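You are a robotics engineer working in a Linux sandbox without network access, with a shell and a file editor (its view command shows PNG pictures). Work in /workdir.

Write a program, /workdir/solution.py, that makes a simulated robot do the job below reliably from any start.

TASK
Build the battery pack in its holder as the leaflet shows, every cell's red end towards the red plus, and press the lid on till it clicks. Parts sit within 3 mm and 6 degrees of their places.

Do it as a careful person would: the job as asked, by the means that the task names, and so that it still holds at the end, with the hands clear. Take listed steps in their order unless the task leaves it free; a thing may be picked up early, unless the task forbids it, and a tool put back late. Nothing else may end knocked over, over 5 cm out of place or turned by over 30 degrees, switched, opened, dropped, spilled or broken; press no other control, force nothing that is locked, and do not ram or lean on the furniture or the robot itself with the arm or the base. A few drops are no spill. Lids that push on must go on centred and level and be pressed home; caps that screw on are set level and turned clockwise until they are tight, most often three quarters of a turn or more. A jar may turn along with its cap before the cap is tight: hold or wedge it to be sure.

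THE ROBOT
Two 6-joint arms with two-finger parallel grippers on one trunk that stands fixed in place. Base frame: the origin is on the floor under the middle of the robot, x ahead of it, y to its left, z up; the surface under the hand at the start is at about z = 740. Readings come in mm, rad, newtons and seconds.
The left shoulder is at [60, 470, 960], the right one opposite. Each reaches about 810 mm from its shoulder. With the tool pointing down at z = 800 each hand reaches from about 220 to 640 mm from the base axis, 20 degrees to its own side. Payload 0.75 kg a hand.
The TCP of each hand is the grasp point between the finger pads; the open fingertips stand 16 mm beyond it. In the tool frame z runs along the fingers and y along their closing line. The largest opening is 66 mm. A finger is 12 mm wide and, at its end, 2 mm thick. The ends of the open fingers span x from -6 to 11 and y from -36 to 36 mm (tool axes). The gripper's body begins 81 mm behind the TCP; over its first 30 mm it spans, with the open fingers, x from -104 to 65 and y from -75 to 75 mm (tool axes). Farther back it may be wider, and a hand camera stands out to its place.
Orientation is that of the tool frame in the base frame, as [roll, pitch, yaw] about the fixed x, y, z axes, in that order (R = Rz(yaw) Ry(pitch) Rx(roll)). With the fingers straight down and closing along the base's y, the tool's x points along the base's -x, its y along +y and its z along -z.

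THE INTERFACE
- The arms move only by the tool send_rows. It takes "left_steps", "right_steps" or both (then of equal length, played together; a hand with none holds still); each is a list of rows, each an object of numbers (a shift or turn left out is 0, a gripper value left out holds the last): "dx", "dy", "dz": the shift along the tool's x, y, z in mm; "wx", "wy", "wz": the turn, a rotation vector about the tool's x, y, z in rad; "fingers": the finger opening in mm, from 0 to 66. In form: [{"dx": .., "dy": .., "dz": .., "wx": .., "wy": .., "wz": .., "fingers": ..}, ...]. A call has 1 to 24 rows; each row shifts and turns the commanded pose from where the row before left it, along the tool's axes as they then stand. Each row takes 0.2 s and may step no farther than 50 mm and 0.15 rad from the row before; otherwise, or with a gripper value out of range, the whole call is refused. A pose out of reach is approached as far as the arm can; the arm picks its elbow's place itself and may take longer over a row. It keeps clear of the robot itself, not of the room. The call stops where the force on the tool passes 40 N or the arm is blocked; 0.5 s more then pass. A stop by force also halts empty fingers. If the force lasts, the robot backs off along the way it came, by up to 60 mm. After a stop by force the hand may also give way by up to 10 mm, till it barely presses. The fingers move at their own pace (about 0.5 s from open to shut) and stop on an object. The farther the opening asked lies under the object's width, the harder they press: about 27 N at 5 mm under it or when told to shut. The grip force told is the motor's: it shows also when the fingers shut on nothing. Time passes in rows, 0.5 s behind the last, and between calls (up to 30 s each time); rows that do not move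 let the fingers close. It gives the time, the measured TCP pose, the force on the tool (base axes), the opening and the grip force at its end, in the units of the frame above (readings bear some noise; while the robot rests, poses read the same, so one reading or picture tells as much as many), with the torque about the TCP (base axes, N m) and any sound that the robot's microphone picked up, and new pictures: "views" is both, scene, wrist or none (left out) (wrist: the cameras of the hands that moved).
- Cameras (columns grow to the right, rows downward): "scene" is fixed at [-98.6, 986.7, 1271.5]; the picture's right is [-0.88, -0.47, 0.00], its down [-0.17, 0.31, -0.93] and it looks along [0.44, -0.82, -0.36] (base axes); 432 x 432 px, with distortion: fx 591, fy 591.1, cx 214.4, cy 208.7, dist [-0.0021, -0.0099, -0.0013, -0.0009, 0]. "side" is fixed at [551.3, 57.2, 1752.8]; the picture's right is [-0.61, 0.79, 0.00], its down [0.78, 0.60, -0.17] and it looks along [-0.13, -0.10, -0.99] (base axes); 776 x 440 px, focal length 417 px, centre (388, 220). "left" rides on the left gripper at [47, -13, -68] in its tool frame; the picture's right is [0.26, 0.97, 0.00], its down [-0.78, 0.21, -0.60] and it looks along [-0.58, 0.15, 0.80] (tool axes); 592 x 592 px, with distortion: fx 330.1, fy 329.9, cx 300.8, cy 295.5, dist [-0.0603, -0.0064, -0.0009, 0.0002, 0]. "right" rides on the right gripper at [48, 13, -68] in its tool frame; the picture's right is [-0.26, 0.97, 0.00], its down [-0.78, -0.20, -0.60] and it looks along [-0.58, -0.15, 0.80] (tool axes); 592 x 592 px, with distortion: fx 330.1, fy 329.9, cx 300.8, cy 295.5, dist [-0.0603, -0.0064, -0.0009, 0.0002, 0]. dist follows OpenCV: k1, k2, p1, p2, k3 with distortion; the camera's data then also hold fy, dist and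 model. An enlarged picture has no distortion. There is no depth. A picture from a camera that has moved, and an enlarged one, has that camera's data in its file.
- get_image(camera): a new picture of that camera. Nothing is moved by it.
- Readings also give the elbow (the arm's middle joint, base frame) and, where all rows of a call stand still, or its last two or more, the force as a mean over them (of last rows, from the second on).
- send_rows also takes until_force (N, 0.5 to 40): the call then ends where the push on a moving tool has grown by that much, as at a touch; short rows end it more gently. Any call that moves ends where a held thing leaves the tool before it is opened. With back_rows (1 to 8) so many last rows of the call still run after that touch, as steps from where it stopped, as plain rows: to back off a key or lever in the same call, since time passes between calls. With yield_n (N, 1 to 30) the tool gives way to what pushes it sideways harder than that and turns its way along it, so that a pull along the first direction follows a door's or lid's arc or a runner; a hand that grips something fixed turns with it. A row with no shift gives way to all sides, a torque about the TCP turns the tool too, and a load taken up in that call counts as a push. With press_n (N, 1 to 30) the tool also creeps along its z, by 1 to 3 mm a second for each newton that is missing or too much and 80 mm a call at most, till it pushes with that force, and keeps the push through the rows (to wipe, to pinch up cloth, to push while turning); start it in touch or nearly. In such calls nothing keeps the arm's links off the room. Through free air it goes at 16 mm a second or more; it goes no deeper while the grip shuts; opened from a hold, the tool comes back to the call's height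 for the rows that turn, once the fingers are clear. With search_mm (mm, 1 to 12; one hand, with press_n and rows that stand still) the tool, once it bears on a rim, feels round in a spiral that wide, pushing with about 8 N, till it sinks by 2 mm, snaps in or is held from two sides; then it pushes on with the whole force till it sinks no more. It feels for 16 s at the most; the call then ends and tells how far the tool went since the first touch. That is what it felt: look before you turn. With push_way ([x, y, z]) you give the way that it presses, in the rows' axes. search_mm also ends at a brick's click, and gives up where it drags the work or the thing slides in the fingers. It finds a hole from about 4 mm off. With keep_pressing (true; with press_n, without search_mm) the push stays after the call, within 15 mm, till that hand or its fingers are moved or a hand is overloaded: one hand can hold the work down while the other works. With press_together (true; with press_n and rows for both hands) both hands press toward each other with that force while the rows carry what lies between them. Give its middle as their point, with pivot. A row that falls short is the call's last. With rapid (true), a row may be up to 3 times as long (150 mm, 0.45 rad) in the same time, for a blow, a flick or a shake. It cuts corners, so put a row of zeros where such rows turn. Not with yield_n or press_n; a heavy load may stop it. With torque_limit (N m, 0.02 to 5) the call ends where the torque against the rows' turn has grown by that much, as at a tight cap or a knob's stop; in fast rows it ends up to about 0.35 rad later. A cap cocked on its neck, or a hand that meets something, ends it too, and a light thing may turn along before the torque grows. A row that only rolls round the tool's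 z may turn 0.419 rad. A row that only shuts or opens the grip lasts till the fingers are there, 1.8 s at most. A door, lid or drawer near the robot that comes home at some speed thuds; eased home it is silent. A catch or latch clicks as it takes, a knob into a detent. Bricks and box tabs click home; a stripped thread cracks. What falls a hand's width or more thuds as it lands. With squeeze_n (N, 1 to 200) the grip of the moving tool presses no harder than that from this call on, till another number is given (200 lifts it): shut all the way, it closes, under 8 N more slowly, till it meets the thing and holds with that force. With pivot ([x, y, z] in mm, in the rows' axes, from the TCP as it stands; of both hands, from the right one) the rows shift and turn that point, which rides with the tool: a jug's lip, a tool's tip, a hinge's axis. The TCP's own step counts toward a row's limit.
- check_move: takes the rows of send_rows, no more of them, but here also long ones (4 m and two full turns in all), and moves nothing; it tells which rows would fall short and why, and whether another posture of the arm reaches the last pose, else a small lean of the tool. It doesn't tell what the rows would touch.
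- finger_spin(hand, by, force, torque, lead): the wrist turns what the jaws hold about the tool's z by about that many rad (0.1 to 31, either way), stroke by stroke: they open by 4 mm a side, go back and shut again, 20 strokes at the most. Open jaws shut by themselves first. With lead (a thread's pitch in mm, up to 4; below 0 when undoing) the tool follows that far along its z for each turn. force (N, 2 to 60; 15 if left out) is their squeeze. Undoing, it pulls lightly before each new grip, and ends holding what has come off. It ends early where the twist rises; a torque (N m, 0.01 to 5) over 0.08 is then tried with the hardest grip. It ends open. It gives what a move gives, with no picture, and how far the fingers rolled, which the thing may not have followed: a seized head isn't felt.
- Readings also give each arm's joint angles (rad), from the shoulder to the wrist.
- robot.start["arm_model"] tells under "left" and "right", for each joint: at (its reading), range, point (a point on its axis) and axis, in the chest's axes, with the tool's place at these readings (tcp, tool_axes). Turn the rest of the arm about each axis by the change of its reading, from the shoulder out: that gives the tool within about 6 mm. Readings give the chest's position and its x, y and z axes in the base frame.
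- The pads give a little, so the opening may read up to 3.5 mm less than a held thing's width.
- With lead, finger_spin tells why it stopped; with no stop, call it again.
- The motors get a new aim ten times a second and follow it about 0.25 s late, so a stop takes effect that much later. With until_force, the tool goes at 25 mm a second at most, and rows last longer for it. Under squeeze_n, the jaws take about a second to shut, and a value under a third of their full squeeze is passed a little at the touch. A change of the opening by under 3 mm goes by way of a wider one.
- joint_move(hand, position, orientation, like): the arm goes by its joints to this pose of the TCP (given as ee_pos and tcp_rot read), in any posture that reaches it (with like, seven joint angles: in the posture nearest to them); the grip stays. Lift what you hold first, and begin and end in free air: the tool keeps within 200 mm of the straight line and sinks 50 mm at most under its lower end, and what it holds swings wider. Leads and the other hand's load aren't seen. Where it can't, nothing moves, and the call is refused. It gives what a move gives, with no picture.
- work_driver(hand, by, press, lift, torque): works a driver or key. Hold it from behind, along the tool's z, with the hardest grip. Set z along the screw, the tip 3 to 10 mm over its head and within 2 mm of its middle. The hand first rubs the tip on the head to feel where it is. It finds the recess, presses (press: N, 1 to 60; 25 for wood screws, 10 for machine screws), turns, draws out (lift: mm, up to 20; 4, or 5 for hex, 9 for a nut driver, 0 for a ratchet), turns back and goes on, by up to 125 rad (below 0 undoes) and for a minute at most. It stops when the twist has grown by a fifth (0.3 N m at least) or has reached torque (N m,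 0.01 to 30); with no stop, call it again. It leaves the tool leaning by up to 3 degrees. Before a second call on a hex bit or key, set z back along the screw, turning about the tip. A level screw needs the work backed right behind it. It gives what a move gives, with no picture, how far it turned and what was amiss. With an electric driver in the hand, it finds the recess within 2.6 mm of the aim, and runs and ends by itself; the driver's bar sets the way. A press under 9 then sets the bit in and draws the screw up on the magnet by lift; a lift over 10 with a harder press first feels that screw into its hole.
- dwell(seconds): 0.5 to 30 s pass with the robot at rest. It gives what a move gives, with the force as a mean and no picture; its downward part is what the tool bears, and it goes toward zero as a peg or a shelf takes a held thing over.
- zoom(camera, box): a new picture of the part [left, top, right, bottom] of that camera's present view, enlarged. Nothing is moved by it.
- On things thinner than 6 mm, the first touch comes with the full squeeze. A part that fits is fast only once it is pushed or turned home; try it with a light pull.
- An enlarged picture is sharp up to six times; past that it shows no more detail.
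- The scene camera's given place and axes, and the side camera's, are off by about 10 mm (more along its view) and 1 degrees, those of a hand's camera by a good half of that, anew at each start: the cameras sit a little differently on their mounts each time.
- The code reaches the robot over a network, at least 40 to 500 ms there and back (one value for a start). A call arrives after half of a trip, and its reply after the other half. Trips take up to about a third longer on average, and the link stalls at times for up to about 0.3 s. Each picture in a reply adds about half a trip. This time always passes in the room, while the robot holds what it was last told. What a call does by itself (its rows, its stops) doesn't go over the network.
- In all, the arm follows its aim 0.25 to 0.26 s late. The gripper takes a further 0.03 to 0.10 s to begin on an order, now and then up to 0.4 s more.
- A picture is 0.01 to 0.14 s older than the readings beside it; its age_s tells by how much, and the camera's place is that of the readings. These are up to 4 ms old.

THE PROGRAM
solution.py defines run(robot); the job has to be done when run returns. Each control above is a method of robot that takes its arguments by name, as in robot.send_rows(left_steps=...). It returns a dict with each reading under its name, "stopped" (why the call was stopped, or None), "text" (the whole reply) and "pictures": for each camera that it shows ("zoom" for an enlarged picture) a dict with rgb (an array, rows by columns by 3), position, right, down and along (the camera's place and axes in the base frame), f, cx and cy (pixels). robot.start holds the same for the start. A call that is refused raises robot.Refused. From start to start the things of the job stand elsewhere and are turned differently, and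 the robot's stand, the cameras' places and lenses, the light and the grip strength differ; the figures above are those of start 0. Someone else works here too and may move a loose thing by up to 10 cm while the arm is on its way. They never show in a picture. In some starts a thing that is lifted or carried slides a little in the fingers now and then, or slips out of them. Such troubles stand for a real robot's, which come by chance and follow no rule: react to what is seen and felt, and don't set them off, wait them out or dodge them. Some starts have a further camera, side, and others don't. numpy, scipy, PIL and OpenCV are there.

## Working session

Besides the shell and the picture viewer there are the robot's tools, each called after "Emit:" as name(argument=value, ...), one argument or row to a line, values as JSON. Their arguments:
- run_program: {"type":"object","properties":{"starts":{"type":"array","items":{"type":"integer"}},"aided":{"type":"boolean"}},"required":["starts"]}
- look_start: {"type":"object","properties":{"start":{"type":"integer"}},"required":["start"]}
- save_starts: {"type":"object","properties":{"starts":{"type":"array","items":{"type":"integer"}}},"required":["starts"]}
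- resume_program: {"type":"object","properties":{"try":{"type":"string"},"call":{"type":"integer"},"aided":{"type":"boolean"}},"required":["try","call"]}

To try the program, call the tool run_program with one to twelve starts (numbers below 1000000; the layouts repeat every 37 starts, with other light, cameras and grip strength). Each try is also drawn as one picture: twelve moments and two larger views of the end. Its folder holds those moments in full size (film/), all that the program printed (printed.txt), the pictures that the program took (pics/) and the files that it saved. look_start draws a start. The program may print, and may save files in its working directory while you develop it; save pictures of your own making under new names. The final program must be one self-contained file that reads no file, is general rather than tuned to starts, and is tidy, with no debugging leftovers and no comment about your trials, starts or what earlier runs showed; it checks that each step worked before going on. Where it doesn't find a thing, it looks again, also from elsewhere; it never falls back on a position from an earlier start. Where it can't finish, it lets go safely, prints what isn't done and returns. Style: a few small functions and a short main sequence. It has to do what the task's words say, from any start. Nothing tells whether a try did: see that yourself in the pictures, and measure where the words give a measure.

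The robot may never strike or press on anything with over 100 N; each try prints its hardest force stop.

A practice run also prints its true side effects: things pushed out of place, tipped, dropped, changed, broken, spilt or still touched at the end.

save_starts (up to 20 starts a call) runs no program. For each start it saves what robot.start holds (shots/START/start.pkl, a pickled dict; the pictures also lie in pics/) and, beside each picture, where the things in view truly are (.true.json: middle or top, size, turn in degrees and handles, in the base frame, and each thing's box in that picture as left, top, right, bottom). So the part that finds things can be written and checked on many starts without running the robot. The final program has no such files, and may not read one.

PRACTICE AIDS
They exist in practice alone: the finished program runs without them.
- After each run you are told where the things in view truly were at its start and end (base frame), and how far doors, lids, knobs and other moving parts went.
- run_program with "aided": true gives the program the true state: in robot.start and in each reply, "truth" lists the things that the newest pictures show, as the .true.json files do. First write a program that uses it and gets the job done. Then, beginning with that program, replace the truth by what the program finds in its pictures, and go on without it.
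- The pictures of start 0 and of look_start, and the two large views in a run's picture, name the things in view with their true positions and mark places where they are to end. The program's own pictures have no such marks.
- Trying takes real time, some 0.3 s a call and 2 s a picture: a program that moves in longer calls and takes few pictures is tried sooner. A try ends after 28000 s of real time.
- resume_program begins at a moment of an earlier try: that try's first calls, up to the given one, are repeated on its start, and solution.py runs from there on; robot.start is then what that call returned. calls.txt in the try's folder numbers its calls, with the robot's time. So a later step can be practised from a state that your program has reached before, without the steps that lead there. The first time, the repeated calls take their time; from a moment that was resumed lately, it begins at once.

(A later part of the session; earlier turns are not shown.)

```bash
cd /workdir; cat > survey.py <<'E'
import json,glob,pickle,numpy as np
for s in range(37):
    th={}
    for f in glob.glob(f'shots/{s}/pics/*.true.json'):
        for t in json.load(open(f))['things']:
            th[(t['name'],tuple(t['centre']))]=t
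    st=pickle.load(open(f'shots/{s}/start.pkl','rb'))
    print('==',s,list(st['pictures']),st['left_ee_pos'],st['right_ee_pos'],st['chest position'],st['arm_model']['left']['point'][1])
    names=sorted(set(k[0] for k in th))
    for n in names:
        l=[t for k,t in th.items() if k[0]==n]
        if len(l)>1:
            print('  ',n,len(l),np.mean([t['centre'] for t in l],0).round(),l[0]['size'],sorted(set(t['yaw'] for t in l)))
        else: print('  ',n,l[0]['centre'],l[0]['size'],l[0]['yaw'],l[0]['tilt'])
E
python3 survey.py | cut -c1-170
```

```text
== 0 ['scene', 'right', 'left', 'side'] [344.9, 80.2, 1031.6] [425.5, -326.1, 1039.5] [0.0, 0.2, 960.1] [60.0, 470.0, 0.0]
   blue pack connector [358.0, 233.0, 749.0] [30.0, 18.0, 18.0] 56.0 0
   green guard board [510.0, 249.0, 755.0] [110.0, 3.0, 18.0] -89.0 0
   grey pack shell [347.0, -3.0, 746.0] [216.0, 98.0, 13.0] -85.0 0
   lithium cell 8 [ 473. -282.  755.] [65.0, 18.0, 18.0] [-85.0, 95.0]
   nickel contact plate 4 [455. 248. 755.] [3.0, 62.0, 18.0] [-89.0]
   white thermal cutout [383.0, 326.0, 748.0] [20.0, 10.0, 17.0] -137.0 0
== 1 ['scene', 'right', 'left', 'side'] [342.7, 89.0, 1033.7] [377.5, -180.0, 1009.9] [0.2, 0.0, 959.9] [60.0, 470.0, 0.0]
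   blue pack connector [449.0, 340.0, 749.0] [30.0, 18.0, 18.0] -56.0 0
   green guard board [572.0, 300.0, 755.0] [110.0, 3.0, 18.0] -90.0 0
   grey pack shell [418.0, 48.0, 746.0] [216.0, 98.0, 13.0] 78.0 0
   lithium cell 8 [ 570. -231.  755.] [65.0, 18.0, 18.0] [-92.0, 88.0]
   nickel contact plate 4 [517. 300. 755.] [3.0, 62.0, 18.0] [-90.0]
   white thermal cutout [468.0, 191.0, 748.0] [20.0, 10.0, 17.0] 153.0 0
== 2 ['scene', 'right', 'left', 'side'] [265.2, 118.4, 1075.2] [324.8, -140.8, 1046.1] [-0.0, -0.0, 960.0] [60.0, 470.0, 0.0]
   blue pack connector [391.0, 323.0, 749.0] [30.0, 18.0, 18.0] 59.0 0
   green guard board [548.0, 308.0, 755.0] [110.0, 3.0, 18.0] -84.0 0
   grey pack shell [405.0, 79.0, 746.0] [216.0, 98.0, 13.0] -97.0 0
   lithium cell 8 [ 504. -214.  755.] [65.0, 18.0, 18.0] [-88.0, 92.0]
   nickel contact plate 4 [494. 302. 755.] [3.0, 62.0, 18.0] [-84.0]
   white thermal cutout [648.0, 54.0, 748.0] [20.0, 10.0, 17.0] 107.0 0
== 3 ['scene', 'right', 'left', 'side'] [289.3, -3.9, 949.9] [353.1, -349.1, 1059.2] [-0.1, 0.1, 960.1] [60.0, 470.0, 0.0]
   blue pack connector [567.0, 266.0, 749.0] [30.0, 18.0, 18.0] 133.0 0
   green guard board [469.0, 166.0, 755.0] [110.0, 3.0, 18.0] -85.0 0
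   grey pack shell [359.0, -57.0, 746.0] [216.0, 98.0, 13.0] -90.0 0
   lithium cell 8 [ 534. -371.  755.] [65.0, 18.0, 18.0] [-97.0, 83.0]
   nickel contact plate 4 [414. 162. 755.] [3.0, 62.0, 18.0] [-85.0]
   white thermal cutout [614.0, -27.0, 748.0] [20.0, 10.0, 17.0] 27.0 0
== 4 ['scene', 'right', 'left', 'side'] [335.4, 113.4, 1028.6] [272.9, -97.6, 1058.1] [0.1, -0.1, 960.0] [60.0, 470.0, 0.0]
   blue pack connector [659.0, 140.0, 749.0] [30.0, 18.0, 18.0] -86.0 0
   green guard board [458.0, 323.0, 755.0] [110.0, 3.0, 18.0] -92.0 0
   grey pack shell [390.0, 61.0, 746.0] [216.0, 98.0, 13.0] -90.0 0
   lithium cell 8 [ 435. -175.  755.] [65.0, 18.0, 18.0] [-78.0, 102.0]
   nickel contact plate 4 [404. 326. 755.] [3.0, 62.0, 18.0] [-92.0]
   white thermal cutout [679.0, 221.0, 748.0] [20.0, 10.0, 17.0] -46.0 0
== 5 ['scene', 'right', 'left', 'side'] [273.1, 97.5, 1065.1] [308.3, -735.1, 1020.7] [-0.0, 0.1, 960.2] [60.0, 470.0, 0.0]
   blue pack connector [634.0, 71.0, 749.0] [30.0, 18.0, 18.0] 80.0 0
   green guard board [526.0, 308.0, 755.0] [110.0, 3.0, 18.0] -76.0 0
   grey pack shell [407.0, 34.0, 746.0] [216.0, 98.0, 13.0] -112.0 0
   lithium cell 8 [ 542. -218.  755.] [65.0, 18.0, 18.0] [-89.0, 91.0]
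   nickel contact plate 4 [473. 294. 755.] [3.0, 62.0, 18.0] [-76.0]
   white thermal cutout [391.0, 238.0, 748.0] [20.0, 10.0, 17.0] -66.0 0
== 6 ['scene', 'right', 'left', 'side'] [280.6, 74.9, 1059.4] [307.0, -176.6, 1070.7] [0.0, 0.2, 960.0] [60.0, 470.0, 0.0]
   blue pack connector [617.0, 203.0, 749.0] [30.0, 18.0, 18.0] 62.0 0
   green guard board [489.0, 314.0, 755.0] [110.0, 3.0, 18.0] -81.0 0
   grey pack shell [357.0, 49.0, 746.0] [216.0, 98.0, 13.0] -99.0 0
   lithium cell 8 [ 509. -214.  755.] [65.0, 18.0, 18.0] [-82.0, 98.0]
   nickel contact plate 4 [434. 306. 755.] [3.0, 62.0, 18.0] [-81.0]
   white thermal cutout [539.0, 230.0, 748.0] [20.0, 10.0, 17.0] -115.0 0
== 7 ['scene', 'right', 'left', 'side'] [329.3, 130.6, 1034.0] [311.8, -166.9, 1043.6] [0.1, 0.1, 960.1] [60.0, 470.0, 0.0]
   blue pack connector [307.0, 243.0, 749.0] [30.0, 18.0, 18.0] 51.0 0
   green guard board [536.0, 284.0, 755.0] [110.0, 3.0, 18.0] -90.0 0
   grey pack shell [362.0, 30.0, 746.0] [216.0, 98.0, 13.0] -87.0 0
   lithium cell 8 [ 478. -204.  755.] [65.0, 18.0, 18.0] [-92.0, 88.0]
   nickel contact plate 4 [481. 284. 755.] [3.0, 62.0, 18.0] [-90.0]
   white thermal cutout [327.0, 183.0, 748.0] [20.0, 10.0, 17.0] 146.0 0
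== 8 ['scene', 'right', 'left', 'side'] [366.2, 202.1, 995.4] [331.3, -124.1, 1051.0] [0.1, 0.1, 960.1] [60.0, 470.0, 0.0]
   blue pack connector [331.0, -19.0, 749.0] [30.0, 18.0, 18.0] 27.0 0
   green guard board [571.0, 345.0, 755.0] [110.0, 3.0, 18.0] -100.0 0
   grey pack shell [349.0, 145.0, 746.0] [216.0, 98.0, 13.0] 75.0 0
   lithium cell 8 [ 445. -152.  755.] [65.0, 18.0, 18.0] [-91.0, 89.0]
   nickel contact plate 4 [516. 354. 755.] [3.0, 62.0, 18.0] [-100.0]
   white thermal cutout [333.0, 366.0, 748.0] [20.0, 10.0, 17.0] -147.0 0
== 9 ['scene', 'right', 'left', 'side'] [289.2, 2.5, 950.6] [330.4, -316.7, 1062.4] [0.1, 0.2, 960.1] [60.0, 470.0, 0.0]
   blue pack connector [496.0, 141.0, 749.0] [30.0, 18.0, 18.0] -88.0 0
   green guard board [419.0, 193.0, 755.0] [110.0, 3.0, 18.0] -84.0 0
   grey pack shell [302.0, -63.0, 746.0] [216.0, 98.0, 13.0] -85.0 0
   lithium cell 8 [ 379. -298.  755.] [65.0, 18.0, 18.0] [-105.0, 75.0]
   nickel contact plate 4 [365. 187. 755.] [3.0, 62.0, 18.0] [-84.0]
   white thermal cutout [272.0, 285.0, 748.0] [20.0, 10.0, 17.0] 64.0 0
== 10 ['scene', 'right', 'left', 'side'] [346.3, 74.5, 1013.9] [367.7, -279.4, 1034.7] [-0.1, -0.0, 960.0] [60.0, 470.0, 0.0]
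   blue pack connector [509.0, 307.0, 749.0] [30.0, 18.0, 18.0] -103.0 0
   green guard board [445.0, 236.0, 755.0] [110.0, 3.0, 18.0] -96.0 0
   grey pack shell [304.0, 13.0, 746.0] [216.0, 98.0, 13.0] -98.0 0
   lithium cell 8 [ 405. -251.  755.] [65.0, 18.0, 18.0] [-95.0, 85.0]
   nickel contact plate 4 [390. 242. 755.] [3.0, 62.0, 18.0] [-96.0]
   white thermal cutout [300.0, 163.0, 748.0] [20.0, 10.0, 17.0] 25.0 0
== 11 ['scene', 'right', 'left', 'side'] [351.7, 43.9, 977.4] [422.5, -404.6, 1012.9] [-0.1, -0.1, 960.1] [60.0, 470.0, 0.0]
   blue pack connector [491.0, 166.0, 749.0] [30.0, 18.0, 18.0] 169.0 0
   green guard board [420.0, 183.0, 755.0] [110.0, 3.0, 18.0] -97.0 0
   grey pack shell [302.0, -128.0, 746.0] [216.0, 98.0, 13.0] -88.0 0
   lithium cell 8 [ 488. -320.  755.] [65.0, 18.0, 18.0] [-85.0, 95.0]
   nickel contact plate 4 [366. 190. 755.] [3.0, 62.0, 18.0] [-97.0]
   white thermal cutout [259.0, 129.0, 748.0] [20.0, 10.0, 17.0] 84.0 0
== 12 ['scene', 'right', 'left', 'side'] [339.7, 97.3, 987.7] [381.3, -247.6, 1065.0] [0.1, -0.0, 960.1] [60.0, 470.0, 0.0]
   blue pack connector [308.0, 318.0, 749.0] [30.0, 18.0, 18.0] -107.0 0
   green guard board [470.0, 318.0, 755.0] [110.0, 3.0, 18.0] -90.0 0
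   grey pack shell [320.0, 77.0, 746.0] [216.0, 98.0, 13.0] -88.0 0
   lithium cell 8 [ 376. -222.  755.] [65.0, 18.0, 18.0] [-98.0, 82.0]
   nickel contact plate 4 [415. 318. 755.] [3.0, 62.0, 18.0] [-90.0]
   white thermal cutout [502.0, 204.0, 748.0] [20.0, 10.0, 17.0] 167.0 0
== 13 ['scene', 'right', 'left', 'side'] [337.9, 105.4, 1025.3] [364.2, -206.1, 1052.1] [-0.2, 0.1, 960.0] [60.0, 470.0, 0.0]
   blue pack connector [400.0, 275.0, 749.0] [30.0, 18.0, 18.0] 127.0 0
   green guard board [526.0, 236.0, 755.0] [110.0, 3.0, 18.0] -90.0 0
   grey pack shell [361.0, 5.0, 746.0] [216.0, 98.0, 13.0] -85.0 0
   lithium cell 8 [ 403. -249.  755.] [65.0, 18.0, 18.0] [-115.0, 65.0]
   nickel contact plate 4 [471. 236. 755.] [3.0, 62.0, 18.0] [-90.0]
   white thermal cutout [370.0, 339.0, 748.0] [20.0, 10.0, 17.0] -176.0 0
== 14 ['scene', 'right', 'left', 'side'] [362.9, 208.1, 1057.0] [331.1, -127.3, 1032.1] [-0.1, -0.2, 959.9] [60.0, 470.0, 0.0]
   blue pack connector [402.0, 294.0, 749.0] [30.0, 18.0, 18.0] -168.0 0
   green guard board [582.0, 339.0, 755.0] [110.0, 3.0, 18.0] -93.0 0
   grey pack shell [418.0, 90.0, 746.0] [216.0, 98.0, 13.0] -90.0 0
   lithium cell 8 [ 474. -155.  755.] [65.0, 18.0, 18.0] [-107.0, 73.0]
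   nickel contact plate 4 [527. 342. 755.] [3.0, 62.0, 18.0] [-93.0]
   white thermal cutout [434.0, 262.0, 748.0] [20.0, 10.0, 17.0] -180.0 0
== 15 ['scene', 'right', 'left', 'side'] [289.1, 5.1, 949.5] [388.8, -302.0, 1031.2] [-0.0, 0.0, 959.9] [60.0, 470.0, 0.0]
   blue pack connector [540.0, 61.0, 749.0] [30.0, 18.0, 18.0] 27.0 0
   green guard board [466.0, 204.0, 755.0] [110.0, 3.0, 18.0] -97.0 0
   grey pack shell [307.0, -26.0, 746.0] [216.0, 98.0, 13.0] -87.0 0
   lithium cell 8 [ 344. -317.  755.] [65.0, 18.0, 18.0] [-94.0, 86.0]
   nickel contact plate 4 [412. 210. 755.] [3.0, 62.0, 18.0] [-97.0]
   white thermal cutout [329.0, 192.0, 748.0] [20.0, 10.0, 17.0] 74.0 0
== 16 ['scene', 'right', 'left', 'side'] [284.9, 55.2, 1078.3] [400.6, -319.9, 1047.2] [-0.1, -0.1, 960.0] [60.0, 470.0, 0.0]
   blue pack connector [333.0, 338.0, 749.0] [30.0, 18.0, 18.0] 177.0 0
   green guard board [502.0, 250.0, 755.0] [110.0, 3.0, 18.0] -93.0 0
   grey pack shell [347.0, -28.0, 746.0] [216.0, 98.0, 13.0] 82.0 0
   lithium cell 8 [ 484. -262.  755.] [65.0, 18.0, 18.0] [-88.0, 92.0]
   nickel contact plate 4 [448. 253. 755.] [3.0, 62.0, 18.0] [-93.0]
   white thermal cutout [586.0, 305.0, 748.0] [20.0, 10.0, 17.0] -44.0 0
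== 17 ['scene', 'right', 'left', 'side'] [277.0, 86.7, 1067.4] [421.1, -247.7, 1018.7] [-0.1, -0.1, 960.1] [60.0, 470.0, 0.0]
   blue pack connector [344.0, 427.0, 749.0] [30.0, 18.0, 18.0] -138.0 0
   green guard board [440.0, 297.0, 755.0] [110.0, 3.0, 18.0] -71.0 0
   grey pack shell [318.0, 27.0, 746.0] [216.0, 98.0, 13.0] -89.0 0
   lithium cell 8 [ 392. -202.  755.] [65.0, 18.0, 18.0] [-101.0, 79.0]
   nickel contact plate 4 [388. 279. 755.] [3.0, 62.0, 18.0] [-71.0]
   white thermal cutout [296.0, 166.0, 748.0] [20.0, 10.0, 17.0] -42.0 0
== 18 ['scene', 'right', 'left', 'side'] [363.4, 207.2, 1047.6] [379.6, -175.0, 988.4] [0.0, -0.1, 959.9] [60.0, 470.0, 0.0]
   blue pack connector [322.0, 334.0, 749.0] [30.0, 18.0, 18.0] 13.0 0
   green guard board [521.0, 361.0, 755.0] [110.0, 3.0, 18.0] -97.0 0
   grey pack shell [363.0, 108.0, 746.0] [216.0, 98.0, 13.0] -83.0 0
   lithium cell 8 [ 521. -156.  755.] [65.0, 18.0, 18.0] [-90.0, 90.0]
   nickel contact plate 4 [466. 368. 755.] [3.0, 62.0, 18.0] [-97.0]
   white thermal cutout [371.0, 380.0, 748.0] [20.0, 10.0, 17.0] -88.0 0
== 19 ['scene', 'right', 'left', 'side'] [341.7, 92.2, 1034.2] [343.7, -298.3, 1065.7] [-0.0, 0.0, 960.1] [60.0, 470.0, 0.0]
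   blue pack connector [360.0, 188.0, 749.0] [30.0, 18.0, 18.0] -66.0 0
   green guard board [542.0, 233.0, 755.0] [110.0, 3.0, 18.0] -90.0 0
   grey pack shell [301.0, 2.0, 746.0] [216.0, 98.0, 13.0] -95.0 0
   lithium cell 8 [ 341. -267.  755.] [65.0, 18.0, 18.0] [-85.0, 95.0]
   nickel contact plate 4 [487. 232. 755.] [3.0, 62.0, 18.0] [-90.0]
   white thermal cutout [306.0, 262.0, 748.0] [20.0, 10.0, 17.0] -17.0 0
== 20 ['scene', 'right', 'left', 'side'] [289.7, 21.3, 1071.7] [338.9, -379.9, 1014.1] [-0.1, 0.0, 960.0] [60.0, 470.0, 0.0]
   blue pack connector [420.0, 94.0, 749.0] [30.0, 18.0, 18.0] -15.0 0
   green guard board [571.0, 168.0, 755.0] [110.0, 3.0, 18.0] -91.0 0
   grey pack shell [365.0, -108.0, 746.0] [216.0, 98.0, 13.0] -96.0 0
   lithium cell 8 [ 448. -356.  755.] [65.0, 18.0, 18.0] [-100.0, 80.0]
   nickel contact plate 4 [516. 169. 755.] [3.0, 62.0, 18.0] [-91.0]
   white thermal cutout [413.0, 54.0, 748.0] [20.0, 10.0, 17.0] 168.0 0
== 21 ['scene', 'right', 'left', 'side'] [341.1, 95.5, 1001.1] [313.9, -162.6, 1066.8] [0.1, -0.1, 959.8] [60.0, 470.0, 0.0]
   blue pack connector [427.0, 322.0, 749.0] [30.0, 18.0, 18.0] -6.0 0
   green guard board [379.0, 291.0, 755.0] [110.0, 3.0, 18.0] -89.0 0
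   grey pack shell [322.0, 24.0, 746.0] [216.0, 98.0, 13.0] -91.0 0
   lithium cell 8 [ 442. -218.  755.] [65.0, 18.0, 18.0] [-97.0, 83.0]
   nickel contact plate 4 [324. 289. 755.] [3.0, 62.0, 18.0] [-89.0]
   white thermal cutout [282.0, 179.0, 748.0] [20.0, 10.0, 17.0] 147.0 0
== 22 ['scene', 'right', 'left', 'side'] [287.1, 42.0, 1040.4] [368.2, -247.4, 1064.3] [-0.1, 0.0, 960.2] [60.0, 470.0, 0.0]
   blue pack connector [507.0, 362.0, 749.0] [30.0, 18.0, 18.0] 89.0 0
   green guard board [537.0, 238.0, 755.0] [110.0, 3.0, 18.0] -85.0 0
   grey pack shell [367.0, 16.0, 746.0] [216.0, 98.0, 13.0] -87.0 0
   lithium cell 8 [ 476. -258.  755.] [65.0, 18.0, 18.0] [-98.0, 82.0]
   nickel contact plate 4 [482. 234. 755.] [3.0, 62.0, 18.0] [-85.0]
   white thermal cutout [337.0, 235.0, 748.0] [20.0, 10.0, 17.0] 115.0 0
== 23 ['scene', 'right', 'left', 'side'] [354.0, 9.2, 979.8] [419.1, -429.8, 990.9] [0.0, -0.1, 960.1] [60.0, 470.0, 0.0]
   blue pack connector [268.0, 110.0, 749.0] [30.0, 18.0, 18.0] -78.0 0
   green guard board [425.0, 154.0, 755.0] [110.0, 3.0, 18.0] -95.0 0
   grey pack shell [293.0, -109.0, 746.0] [216.0, 98.0, 13.0] -89.0 0
   lithium cell 8 [ 423. -364.  755.] [65.0, 18.0, 18.0] [-83.0, 97.0]
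   nickel contact plate 4 [370. 159. 755.] [3.0, 62.0, 18.0] [-95.0]
   white thermal cutout [286.0, 40.0, 748.0] [20.0, 10.0, 17.0] 140.0 0
== 24 ['scene', 'right', 'left', 'side'] [354.2, 3.6, 996.3] [349.5, -361.8, 1018.9] [-0.1, 0.2, 960.0] [60.0, 470.0, 0.0]
   blue pack connector [477.0, 63.0, 749.0] [30.0, 18.0, 18.0] -175.0 0
   green guard board [358.0, 139.0, 755.0] [110.0, 3.0, 18.0] -103.0 0
   grey pack shell [301.0, -97.0, 746.0] [216.0, 98.0, 13.0] -90.0 0
   lithium cell 8 [ 437. -365.  755.] [65.0, 18.0, 18.0] [-83.0, 97.0]
   nickel contact plate 4 [304. 152. 755.] [3.0, 62.0, 18.0] [-103.0]
   white thermal cutout [438.0, 67.0, 748.0] [20.0, 10.0, 17.0] 101.0 0
== 25 ['scene', 'right', 'left', 'side'] [352.9, 33.1, 1025.9] [357.6, -303.8, 1038.8] [-0.2, 0.0, 959.9] [60.0, 470.0, 0.0]
   blue pack connector [381.0, 131.0, 749.0] [30.0, 18.0, 18.0] -163.0 0
   green guard board [513.0, 199.0, 755.0] [110.0, 3.0, 18.0] -89.0 0
   grey pack shell [350.0, -46.0, 746.0] [216.0, 98.0, 13.0] -91.0 0
   lithium cell 8 [ 439. -304.  755.] [65.0, 18.0, 18.0] [-98.0, 82.0]
   nickel contact plate 4 [458. 199. 755.] [3.0, 62.0, 18.0] [-89.0]
   white thermal cutout [552.0, 199.0, 748.0] [20.0, 10.0, 17.0] 89.0 0
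== 26 ['scene', 'right', 'left', 'side'] [341.2, 95.0, 976.9] [314.0, -163.5, 1040.5] [0.1, -0.1, 959.8] [60.0, 470.0, 0.0]
   blue pack connector [354.0, 283.0, 749.0] [30.0, 18.0, 18.0] -174.0 0
   green guard board [503.0, 267.0, 755.0] [110.0, 3.0, 18.0] -84.0 0
   grey pack shell [303.0, 140.0, 746.0] [216.0, 98.0, 13.0] -83.0 0
   lithium cell 8 [ 376. -286.  755.] [65.0, 18.0, 18.0] [-89.0, 91.0]
   nickel contact plate 4 [448. 261. 755.] [3.0, 62.0, 18.0] [-84.0]
   white thermal cutout [434.0, 143.0, 748.0] [20.0, 10.0, 17.0] -71.0 0
== 27 ['scene', 'right', 'left', 'side'] [287.3, 38.2, 1046.7] [330.5, -367.2, 1042.5] [-0.2, 0.1, 959.9] [60.0, 470.0, 0.0]
   blue pack connector [532.0, 10.0, 749.0] [30.0, 18.0, 18.0] -110.0 0
   green guard board [450.0, 205.0, 755.0] [110.0, 3.0, 18.0] -99.0 0
   grey pack shell [313.0, -75.0, 746.0] [216.0, 98.0, 13.0] 89.0 0
   lithium cell 8 [ 398. -329.  755.] [65.0, 18.0, 18.0] [-87.0, 93.0]
   nickel contact plate 4 [396. 214. 755.] [3.0, 62.0, 18.0] [-99.0]
   white thermal cutout [537.0, 175.0, 748.0] [20.0, 10.0, 17.0] 133.0 0
== 28 ['scene', 'right', 'left', 'side'] [353.4, 24.0, 988.8] [423.1, -362.1, 1031.1] [0.1, -0.1, 959.9] [60.0, 470.0, 0.0]
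   blue pack connector [283.0, 69.0, 749.0] [30.0, 18.0, 18.0] -178.0 0
   green guard board [461.0, 190.0, 755.0] [110.0, 3.0, 18.0] -88.0 0
   grey pack shell [298.0, -102.0, 746.0] [216.0, 98.0, 13.0] -89.0 0
   lithium cell 8 [ 453. -317.  755.] [65.0, 18.0, 18.0] [-83.0, 97.0]
   nickel contact plate 4 [406. 187. 755.] [3.0, 62.0, 18.0] [-88.0]
   white thermal cutout [279.0, 158.0, 748.0] [20.0, 10.0, 17.0] -124.0 0
== 29 ['scene', 'right', 'left', 'side'] [341.7, 94.1, 1036.9] [351.6, -226.2, 993.7] [-0.1, 0.1, 960.0] [60.0, 470.0, 0.0]
   blue pack connector [378.0, 379.0, 749.0] [30.0, 18.0, 18.0] 75.0 0
   green guard board [455.0, 245.0, 755.0] [110.0, 3.0, 18.0] -89.0 0
   grey pack shell [359.0, 22.0, 746.0] [216.0, 98.0, 13.0] -99.0 0
   lithium cell 8 [ 415. -264.  755.] [65.0, 18.0, 18.0] [-87.0, 93.0]
   nickel contact plate 4 [400. 244. 755.] [3.0, 62.0, 18.0] [-89.0]
   white thermal cutout [322.0, 343.0, 748.0] [20.0, 10.0, 17.0] 8.0 0
== 30 ['scene', 'right', 'left', 'side'] [339.7, 99.2, 1004.2] [313.8, -163.9, 1072.4] [0.1, 0.1, 960.0] [60.0, 470.0, 0.0]
   blue pack connector [298.0, 283.0, 749.0] [30.0, 18.0, 18.0] -166.0 0
   green guard board [472.0, 300.0, 755.0] [110.0, 3.0, 18.0] -90.0 0
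   grey pack shell [317.0, 85.0, 746.0] [216.0, 98.0, 13.0] -86.0 0
   lithium cell 8 [ 329. -234.  755.] [65.0, 18.0, 18.0] [-85.0, 95.0]
   nickel contact plate 4 [417. 300. 755.] [3.0, 62.0, 18.0] [-90.0]
   white thermal cutout [355.0, 327.0, 748.0] [20.0, 10.0, 17.0] 103.0 0
== 31 ['scene', 'right', 'left', 'side'] [344.6, 81.3, 989.9] [448.7, -391.7, 1062.2] [0.1, -0.1, 960.0] [60.0, 470.0, 0.0]
   blue pack connector [579.0, 118.0, 749.0] [30.0, 18.0, 18.0] -87.0 0
   green guard board [492.0, 241.0, 755.0] [110.0, 3.0, 18.0] -101.0 0
   grey pack shell [307.0, 19.0, 746.0] [216.0, 98.0, 13.0] 71.0 0
   lithium cell 8 [ 316. -287.  755.] [65.0, 18.0, 18.0] [-88.0, 92.0]
   nickel contact plate 4 [438. 251. 755.] [3.0, 62.0, 18.0] [-101.0]
   white thermal cutout [341.0, 326.0, 748.0] [20.0, 10.0, 17.0] 139.0 0
== 32 ['scene', 'right', 'left', 'side'] [289.7, 16.0, 1038.7] [340.7, -303.7, 1059.0] [-0.2, -0.2, 959.9] [60.0, 470.0, 0.0]
   blue pack connector [381.0, 94.0, 749.0] [30.0, 18.0, 18.0] 169.0 0
   green guard board [538.0, 167.0, 755.0] [110.0, 3.0, 18.0] -93.0 0
   grey pack shell [364.0, -95.0, 746.0] [216.0, 98.0, 13.0] -90.0 0
   lithium cell 8 [ 394. -343.  755.] [65.0, 18.0, 18.0] [-100.0, -99.0, 80.0]
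   nickel contact plate 4 [482. 170. 755.] [3.0, 62.0, 18.0] [-93.0]
   white thermal cutout [341.0, 58.0, 748.0] [20.0, 10.0, 17.0] -93.0 0
== 33 ['scene', 'right', 'left', 'side'] [289.3, 23.9, 1051.7] [378.1, -243.3, 987.3] [-0.1, -0.1, 959.9] [60.0, 470.0, 0.0]
   blue pack connector [440.0, 249.0, 749.0] [30.0, 18.0, 18.0] -8.0 0
   green guard board [598.0, 213.0, 755.0] [110.0, 3.0, 18.0] -95.0 0
   grey pack shell [409.0, -61.0, 746.0] [216.0, 98.0, 13.0] -114.0 0
   lithium cell 8 [ 464. -308.  755.] [65.0, 18.0, 18.0] [-89.0, 91.0]
   nickel contact plate 4 [544. 218. 755.] [3.0, 62.0, 18.0] [-95.0]
   white thermal cutout [357.0, 99.0, 748.0] [20.0, 10.0, 17.0] 50.0 0
== 34 ['scene', 'right', 'left', 'side'] [319.1, 154.9, 1043.4] [341.2, -95.5, 989.6] [0.1, 0.1, 959.9] [60.0, 470.0, 0.0]
   blue pack connector [608.0, 213.0, 749.0] [30.0, 18.0, 18.0] 60.0 0
   green guard board [573.0, 367.0, 755.0] [110.0, 3.0, 18.0] -83.0 0
   grey pack shell [348.0, 125.0, 746.0] [216.0, 98.0, 13.0] -74.0 0
   lithium cell 8 [ 401. -183.  755.] [65.0, 18.0, 18.0] [-85.0, 95.0]
   nickel contact plate 4 [518. 360. 755.] [3.0, 62.0, 18.0] [-83.0]
   white thermal cutout [639.0, 129.0, 748.0] [20.0, 10.0, 17.0] -78.0 0
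== 35 ['scene', 'right', 'left', 'side'] [347.5, 67.8, 979.9] [349.5, -230.0, 1045.7] [0.0, -0.0, 959.9] [60.0, 470.0, 0.0]
   blue pack connector [298.0, 229.0, 749.0] [30.0, 18.0, 18.0] -19.0 0
   green guard board [451.0, 244.0, 755.0] [110.0, 3.0, 18.0] -95.0 0
   grey pack shell [365.0, -40.0, 746.0] [216.0, 98.0, 13.0] 74.0 0
   lithium cell 8 [ 482. -279.  755.] [65.0, 18.0, 18.0] [-88.0, 92.0]
   nickel contact plate 4 [396. 249. 755.] [3.0, 62.0, 18.0] [-95.0]
   white thermal cutout [313.0, 332.0, 748.0] [20.0, 10.0, 17.0] 171.0 0
== 36 ['scene', 'right', 'left', 'side'] [328.4, 132.3, 994.0] [427.5, -275.0, 1025.4] [0.1, -0.1, 960.1] [60.0, 470.0, 0.0]
   blue pack connector [265.0, 316.0, 749.0] [30.0, 18.0, 18.0] 7.0 0
   green guard board [431.0, 315.0, 755.0] [110.0, 3.0, 18.0] -78.0 0
   grey pack shell [298.0, 10.0, 746.0] [216.0, 98.0, 13.0] -93.0 0
   lithium cell 8 [ 369. -220.  755.] [65.0, 18.0, 18.0] [-88.0, -87.0, 92.0]
   nickel contact plate 4 [377. 304. 755.] [3.0, 62.0, 18.0] [-78.0]
   white thermal cutout [270.0, 208.0, 748.0] [20.0, 10.0, 17.0] -166.0 0
```

```bash
cd /workdir; cat > mont.py <<'E'
import sys,cv2,numpy as np
def mont(files,out,cols=3,w=None,labels=None):
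    ims=[cv2.imread(f) if isinstance(f,str) else f for f in files]
    if w: ims=[cv2.resize(i,(w,int(i.shape[0]*w/i.shape[1])),interpolation=cv2.INTER_AREA if w<i.shape[1] else cv2.INTER_CUBIC) for i in ims]
    H=max(i.shape[0] for i in ims);W=max(i.shape[1] for i in ims)
    rows=(len(ims)+cols-1)//cols
    M=np.zeros((rows*H,cols*W,3),np.uint8)
    for k,i in enumerate(ims):
        i=i.copy()
        lab=labels[k] if labels else (files[k][-34:] if isinstance(files[k],str) else str(k))
        cv2.putText(i,lab,(3,14),0,0.45,(0,255,255),1)
        M[k//cols*H:k//cols*H+i.shape[0],k%cols*W:k%cols*W+i.shape[1]]=i
    cv2.imwrite(out,M)
if __name__=='__main__':
    mont(sys.argv[4:],sys.argv[1],int(sys.argv[2]),int(sys.argv[3]) or None)
E
mkdir -p tmp; python3 mont.py tmp/m.png 3 0 shots/{2,3,4,5,8,9,11,13,26}/pics/000_side.png
cat > solution.py <<'E'
import numpy as np, cv2
from scipy.spatial.transform import Rotation as Rot
def run(robot):
    r=robot.zoom(camera='side',box=[325,0,445,135])
    print(r['text'])
    print({k:(v.shape if k=='rgb' else v) for k,v in r['pictures']['zoom'].items()})
    r=robot.zoom(camera='side',box=[435,0,565,135])
    h='left'
    def go(p,R,views='wrist',fingers=None):
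        nonlocal r
        p0=np.array(r[h+'_ee_pos']);R0=Rot.from_euler('xyz',r[h+'_tcp_rot'])
        rv=(R0.inv()*R).as_rotvec()
        n=int(max(np.linalg.norm(p-p0)/40,np.linalg.norm(rv)/0.13))+1
        rows=[];Rc=R0
        for i in range(n):
            d=Rc.inv().apply((p-p0)/n)
            rows.append(dict(dx=d[0],dy=d[1],dz=d[2],wx=rv[0]/n,wy=rv[1]/n,wz=rv[2]/n))
            Rc=Rc*Rot.from_rotvec(rv/n)
        r=robot.send_rows(**{h+'_steps':rows},views=views)
        print(p,r['text'])
    r=robot.start
    D=Rot.from_euler('xyz',[np.pi,0,np.pi])
    go(np.array([520,90,950.]),Rot.from_euler('y',-0.5)*D)
    for b in ([0,0,592,592],[100,100,400,400]):
        robot.zoom(camera='left',box=b)
E
```

```text
(no output)
```

Emit:
run_program(
  starts=[1],
)

```text
start 1: the program ran to its end; ended at 2 s after 5 calls; force stops 0; side effects: none; picture: runs/004_start1/film.png
truly, at the start (base frame, mm): grey pack shell middle [418.0, 48.0, 746.0], turned 78.0 degrees; nickel contact plate middle [517.0, 360.0, 755.0], turned -90.0 degrees; nickel contact plate middle [517.0, 320.0, 755.0], turned -90.0 degrees; nickel contact plate middle [517.0, 280.0, 755.0], turned -90.0 degrees; nickel contact plate middle [517.0, 240.0, 755.0], turned -90.0 degrees; green guard board middle [572.0, 300.0, 755.0], turned -90.0 degrees; blue pack connector middle [449.0, 340.0, 749.0], turned -56.0 degrees; white thermal cutout middle [468.0, 191.0, 748.0], turned 153.0 degrees; lithium cell middle [514.0, -187.0, 755.0], turned -92.0 degrees; lithium cell middle [511.0, -271.0, 755.0], turned 88.0 degrees; lithium cell middle [552.0, -188.0, 755.0], turned -92.0 degrees; lithium cell middle [549.0, -272.0, 755.0], turned -92.0 degrees; lithium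 cell middle [590.0, -190.0, 755.0], turned 88.0 degrees; lithium cell middle [587.0, -274.0, 755.0], turned -92.0 degrees; lithium cell middle [628.0, -191.0, 755.0], turned 88.0 degrees; lithium cell middle [625.0, -275.0, 755.0], turned -92.0 degrees
truly, at the end (base frame, mm): grey pack shell middle [418.0, 48.0, 746.0], turned 78.0 degrees; nickel contact plate middle [517.0, 360.0, 755.0], turned -90.0 degrees; nickel contact plate middle [517.0, 320.0, 755.0], turned -90.0 degrees; nickel contact plate middle [517.0, 280.0, 755.0], turned -90.0 degrees; nickel contact plate middle [517.0, 240.0, 755.0], turned -90.0 degrees; green guard board middle [572.0, 300.0, 755.0], turned -90.0 degrees; blue pack connector middle [449.0, 340.0, 749.0], turned -56.0 degrees; white thermal cutout middle [468.0, 191.0, 748.0], turned 153.0 degrees; lithium cell middle [514.0, -187.0, 755.0], turned -92.0 degrees; lithium cell middle [511.0, -271.0, 755.0], turned 88.0 degrees; lithium cell middle [552.0, -188.0, 755.0], turned -92.0 degrees; lithium cell middle [549.0, -272.0, 755.0], turned -92.0 degrees; lithium cell middle [590.0, -190.0, 755.0], turned 88.0 degrees; lithium cell middle [587.0, -274.0, 755.0], turned -92.0 degrees; lithium cell middle [628.0, -191.0, 755.0], turned 88.0 degrees; lithium cell middle [625.0, -275.0, 755.0], turned -92.0 degrees
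3.26 times; it has an f, cx and cy of its own
{'position': array([ 252. ,   14. , 1752.4]), 'right': array([ 0.0565, -0.9984,  0.    ]), 'down': array([-0.9707, -0.0549, -0.234 ]), 'along': array([ 0.2336,  0.0132, -0.9722]), 'f': 1632.3, 'cx': 397.8, 'cy': 717.0, 'age_s': 0.102, 'rgb': (440, 776, 3)}
[520.  90. 950.] t: 1.9
left_ee_pos: [514.6, 89.5, 951.2]
left_tcp_rot: [-3.134, 0.491, -3.136]
left_force: [-15.7, 16.1, -3.5]
left_moment: [0.11, 0.23, 0.07]
left_opening: 65.9
left_gripper_force: 0.2
left_joint angles: [0.812, 0.635, 0.0, 1.065, -0.386, 1.117, 0.927]
left_elbow: [216.0, 306.1, 1165.9]
right_ee_pos: [377.6, -180.0, 1010.1]
right_tcp_rot: [-3.133, -0.009, -3.14]
right_force: [-3.9, -4.0, -3.7]
right_moment: [0.21, -0.22, -0.01]
right_opening: 65.9
right_gripper_force: 0.0
right_joint angles: [0.74, 0.257, 0.0, 1.4, 0.0, 1.499, 0.738]
right_elbow: [159.0, -380.0, 1235.0]
left joints allow a turn about the tool's z of: [3.84, -2.094]
chest position: [0.2, 0.0, 959.9]
chest axes: [[1.0, 0.0, 0.0], [0.0, 1.0, 0.0], [0.0, 0.0, 1.0]]
```

View /workdir/tmp/m.png

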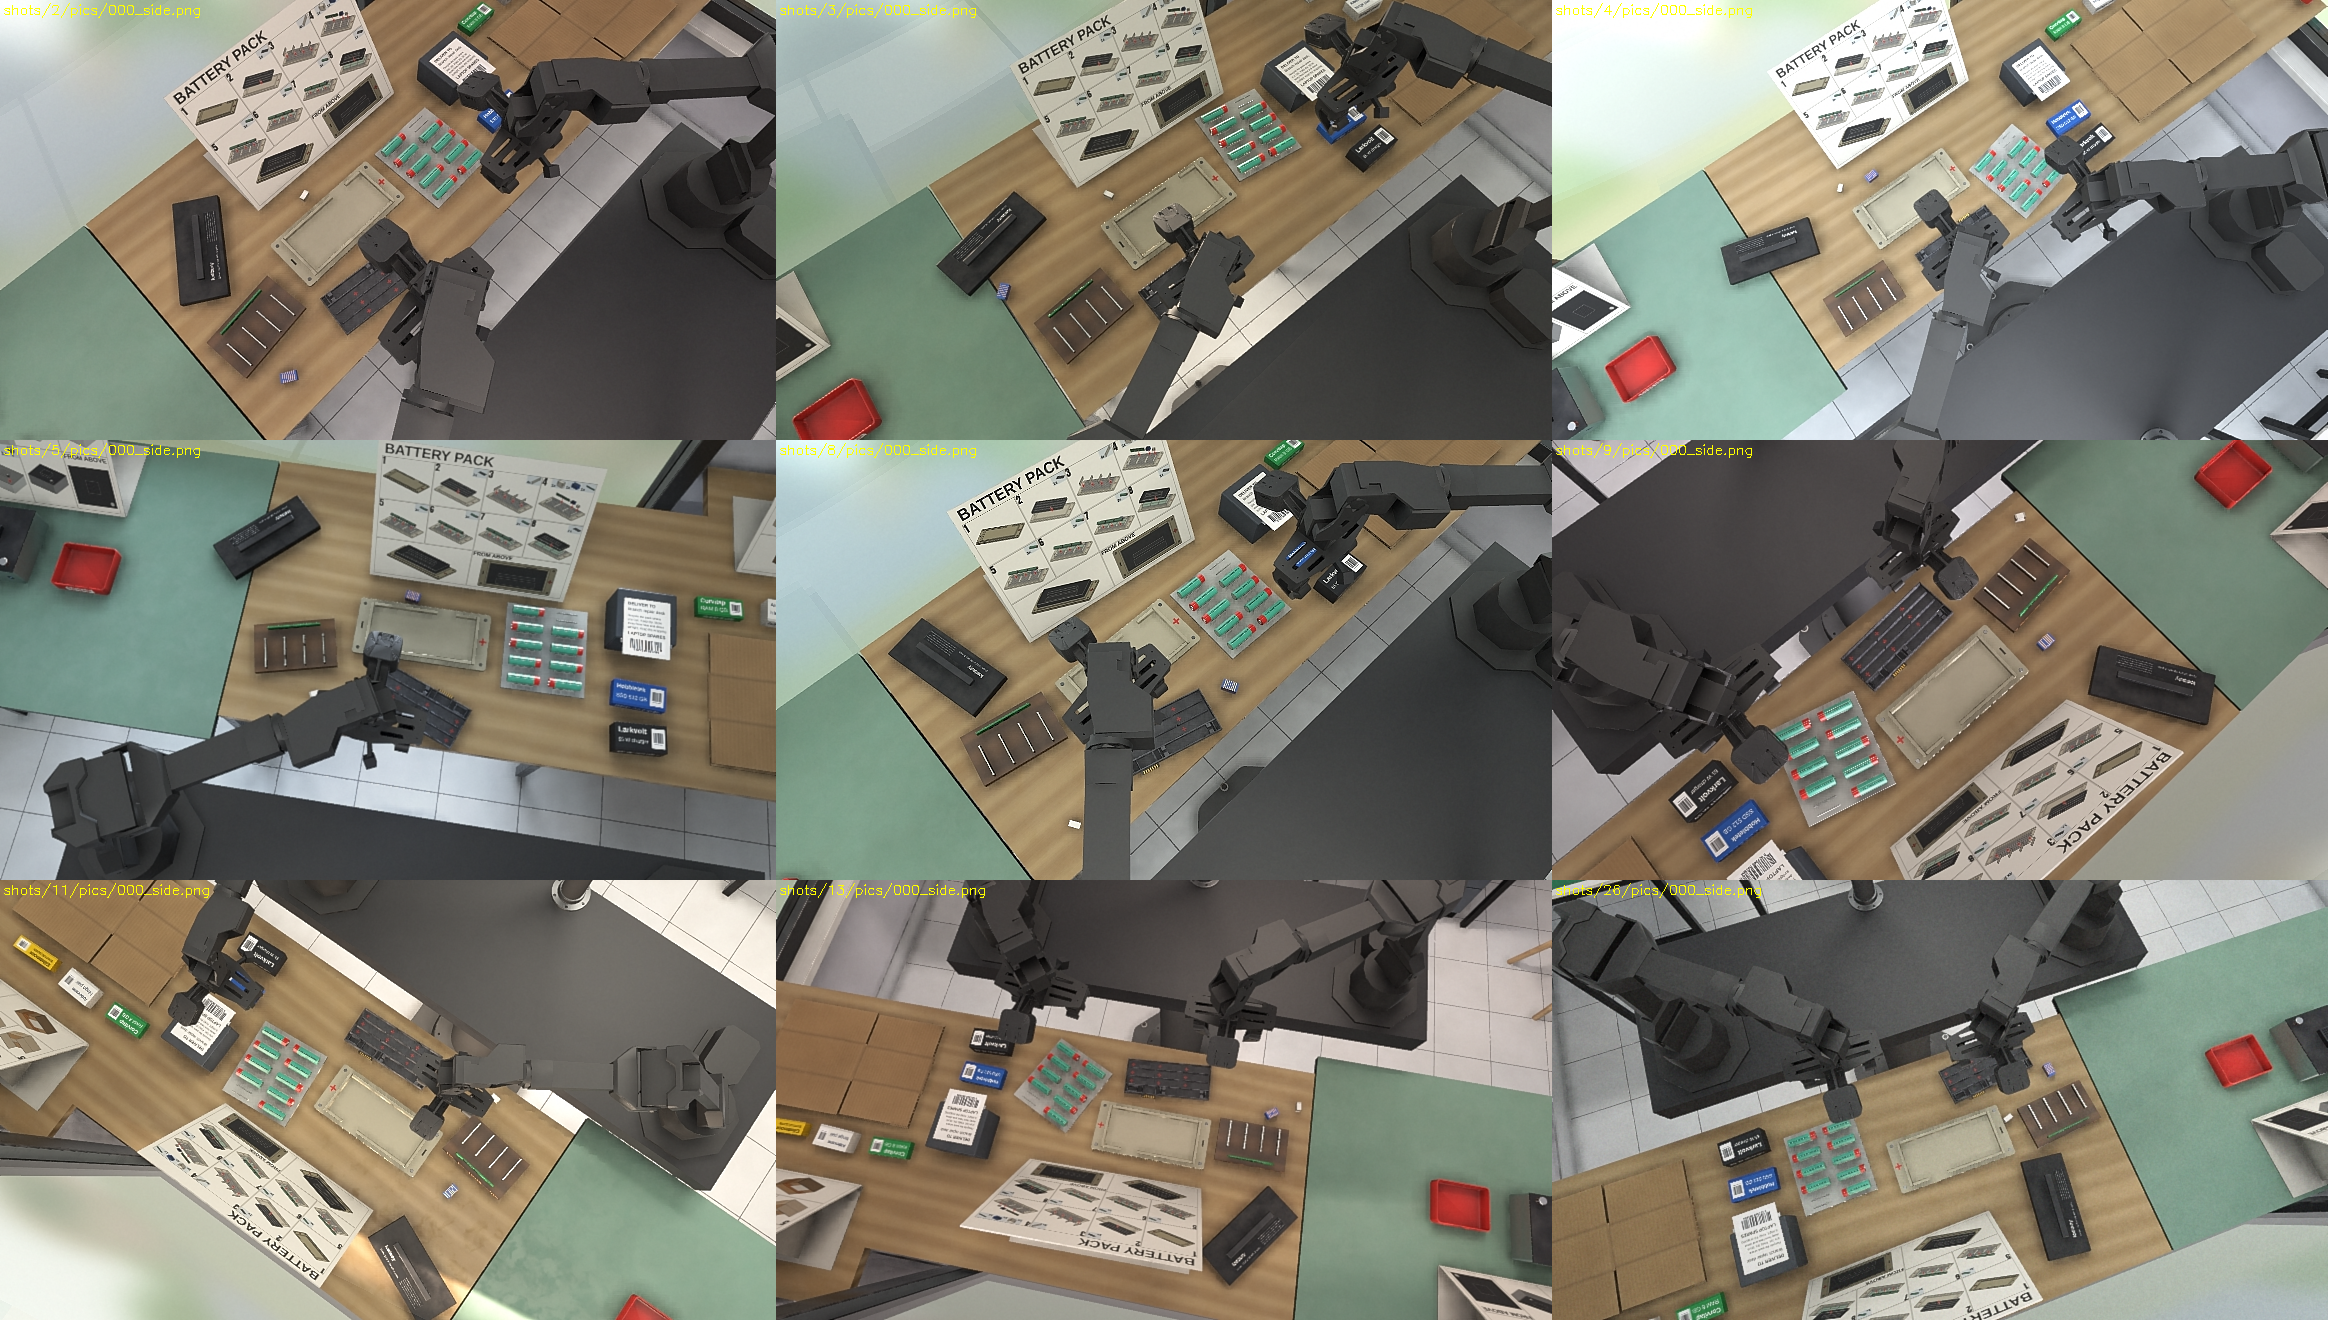

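```bash
cd /workdir; ls -R runs/004_start1 | head -60; cat runs/004_start1/calls.txt; cat runs/004_start1/printed.txt | head -20
```

```text
runs/004_start1:
calls.txt
film
film.png
pics
printed.txt
solution.py

runs/004_start1/film:
00_0s.png
01_0s.png
02_0s.png
03_0s.png
04_0s.png
05_0s.png
06_2s.png
07_2s.png
08_2s.png
09_2s.png
10_2s.png
11_2s.png

runs/004_start1/pics:
000_left.json
000_left.png
000_right.json
000_right.png
000_scene.json
000_scene.png
000_side.json
000_side.png
001_zoom.json
001_zoom.png
002_zoom.json
002_zoom.png
003_left.json
003_left.png
004_zoom.json
004_zoom.png
005_zoom.json
005_zoom.png
1 0.1 s zoom
2 0.2 s zoom
3 1.9 s send_rows
4 2.0 s zoom
5 2.1 s zoom
3.26 times; it has an f, cx and cy of its own
{'position': array([ 252. ,   14. , 1752.4]), 'right': array([ 0.0565, -0.9984,  0.    ]), 'down': array([-0.9707, -0.0549, -0.234 ]), 'along': array([ 0.2336,  0.0132, -0.9722]), 'f': 1632.3, 'cx': 397.8, 'cy': 717.0, 'age_s': 0.102, 'rgb': (440, 776, 3)}
[520.  90. 950.] t: 1.9
left_ee_pos: [514.6, 89.5, 951.2]
left_tcp_rot: [-3.134, 0.491, -3.136]
left_force: [-15.7, 16.1, -3.5]
left_moment: [0.11, 0.23, 0.07]
left_opening: 65.9
left_gripper_force: 0.2
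left_joint angles: [0.812, 0.635, 0.0, 1.065, -0.386, 1.117, 0.927]
left_elbow: [216.0, 306.1, 1165.9]
right_ee_pos: [377.6, -180.0, 1010.1]
right_tcp_rot: [-3.133, -0.009, -3.14]
right_force: [-3.9, -4.0, -3.7]
right_moment: [0.21, -0.22, -0.01]
right_opening: 65.9
right_gripper_force: 0.0
right_joint angles: [0.74, 0.257, 0.0, 1.4, 0.0, 1.499, 0.738]
right_elbow: [159.0, -380.0, 1235.0]
left joints allow a turn about the tool's z of: [3.84, -2.094]
```

View /workdir/runs/004_start1/pics/001_zoom.png

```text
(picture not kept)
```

View /workdir/runs/004_start1/pics/004_zoom.png

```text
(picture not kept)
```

```bash
cd /workdir; cat > ex.py <<'E'
import numpy as np, cv2, pickle
from scipy.spatial.transform import Rotation as Rot
D=Rot.from_euler('xyz',[np.pi,0,np.pi])
def ori(yaw=0,pitch=0,roll=0):
    return Rot.from_euler('z',yaw,degrees=True)*Rot.from_euler('y',pitch,degrees=True)*Rot.from_euler('x',roll,degrees=True)*D
class Ex:
    def __init__(s,robot):
        s.robot=robot;s.r=robot.start;s.cmd={};s.log=[]
        for h in('left','right'): s.cmd[h]=s.pose(h)
    def pose(s,h): return np.array(s.r[h+'_ee_pos']),Rot.from_euler('xyz',s.r[h+'_tcp_rot'])
    def go(s,h,p,R=None,views='none',fingers=None,step=40,still=0,**kw):
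        p=np.array(p,float);p0,R0=s.cmd[h]
        if R is None:R=R0
        rv=(R0.inv()*R).as_rotvec()
        n=int(max(np.linalg.norm(p-p0)/step,np.linalg.norm(rv)/0.13))+1
        rows=[];Rc=R0
        for i in range(n):
            d=Rc.inv().apply((p-p0)/n)
            rows.append(dict(dx=d[0],dy=d[1],dz=d[2],wx=rv[0]/n,wy=rv[1]/n,wz=rv[2]/n))
            if fingers is not None: rows[-1]['fingers']=fingers
            Rc=Rc*Rot.from_rotvec(rv/n)
        rows+=[dict(dx=0)]*still
        while rows:
            s.r=s.robot.send_rows(**{h+'_steps':rows[:24]},views=views if len(rows)<=24 else 'none',**kw);rows=rows[24:]
        s.cmd[h]=(p,R)
        q,Q=s.pose(h)
        print(h,'cmd',p.round(1),'err',(q-p).round(1),np.degrees((Q*R.inv()).as_rotvec()).round(2),'F',s.r[h+'_force'],'op',s.r[h+'_opening'],s.r['stopped'])
        s.log.append(('go',h,p,R.as_matrix(),{k:v for k,v in s.r.items() if k!='pictures'}))
        return s.r
    def zoom(s,c,box):
        return s.robot.zoom(camera=c,box=[float(b) for b in box])
    def px(s,pic,P):
        d=np.array(P)-pic['position'];z=d@pic['along']
        return np.array([pic['cx']+pic['f']*(d@pic['right'])/z,pic['cy']+pic['f']*(d@pic['down'])/z])
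    def save(s): pickle.dump(s.log,open('log.pkl','wb'))
E
cat > head.txt <<'E'
E
cat > mk.sh <<'E'
cat ex.py $1 > solution.py
E
cat > e1.py <<'E'
def run(robot):
    e=Ex(robot)
    for b in ([440,0,500,50],[495,0,560,50],[495,45,560,90],[430,85,540,135],[335,85,440,130]): e.zoom('side',b)
    r=e.go('left',[520,60,960],ori(0,0),views='wrist')
    r=e.go('left',[600,60,940],ori(0,0),views='wrist')
    r=e.go('left',[600,20,940],ori(0,-40),views='wrist')
    print(r['text'])
E
sh mk.sh e1.py
```

```text
(no output)
```

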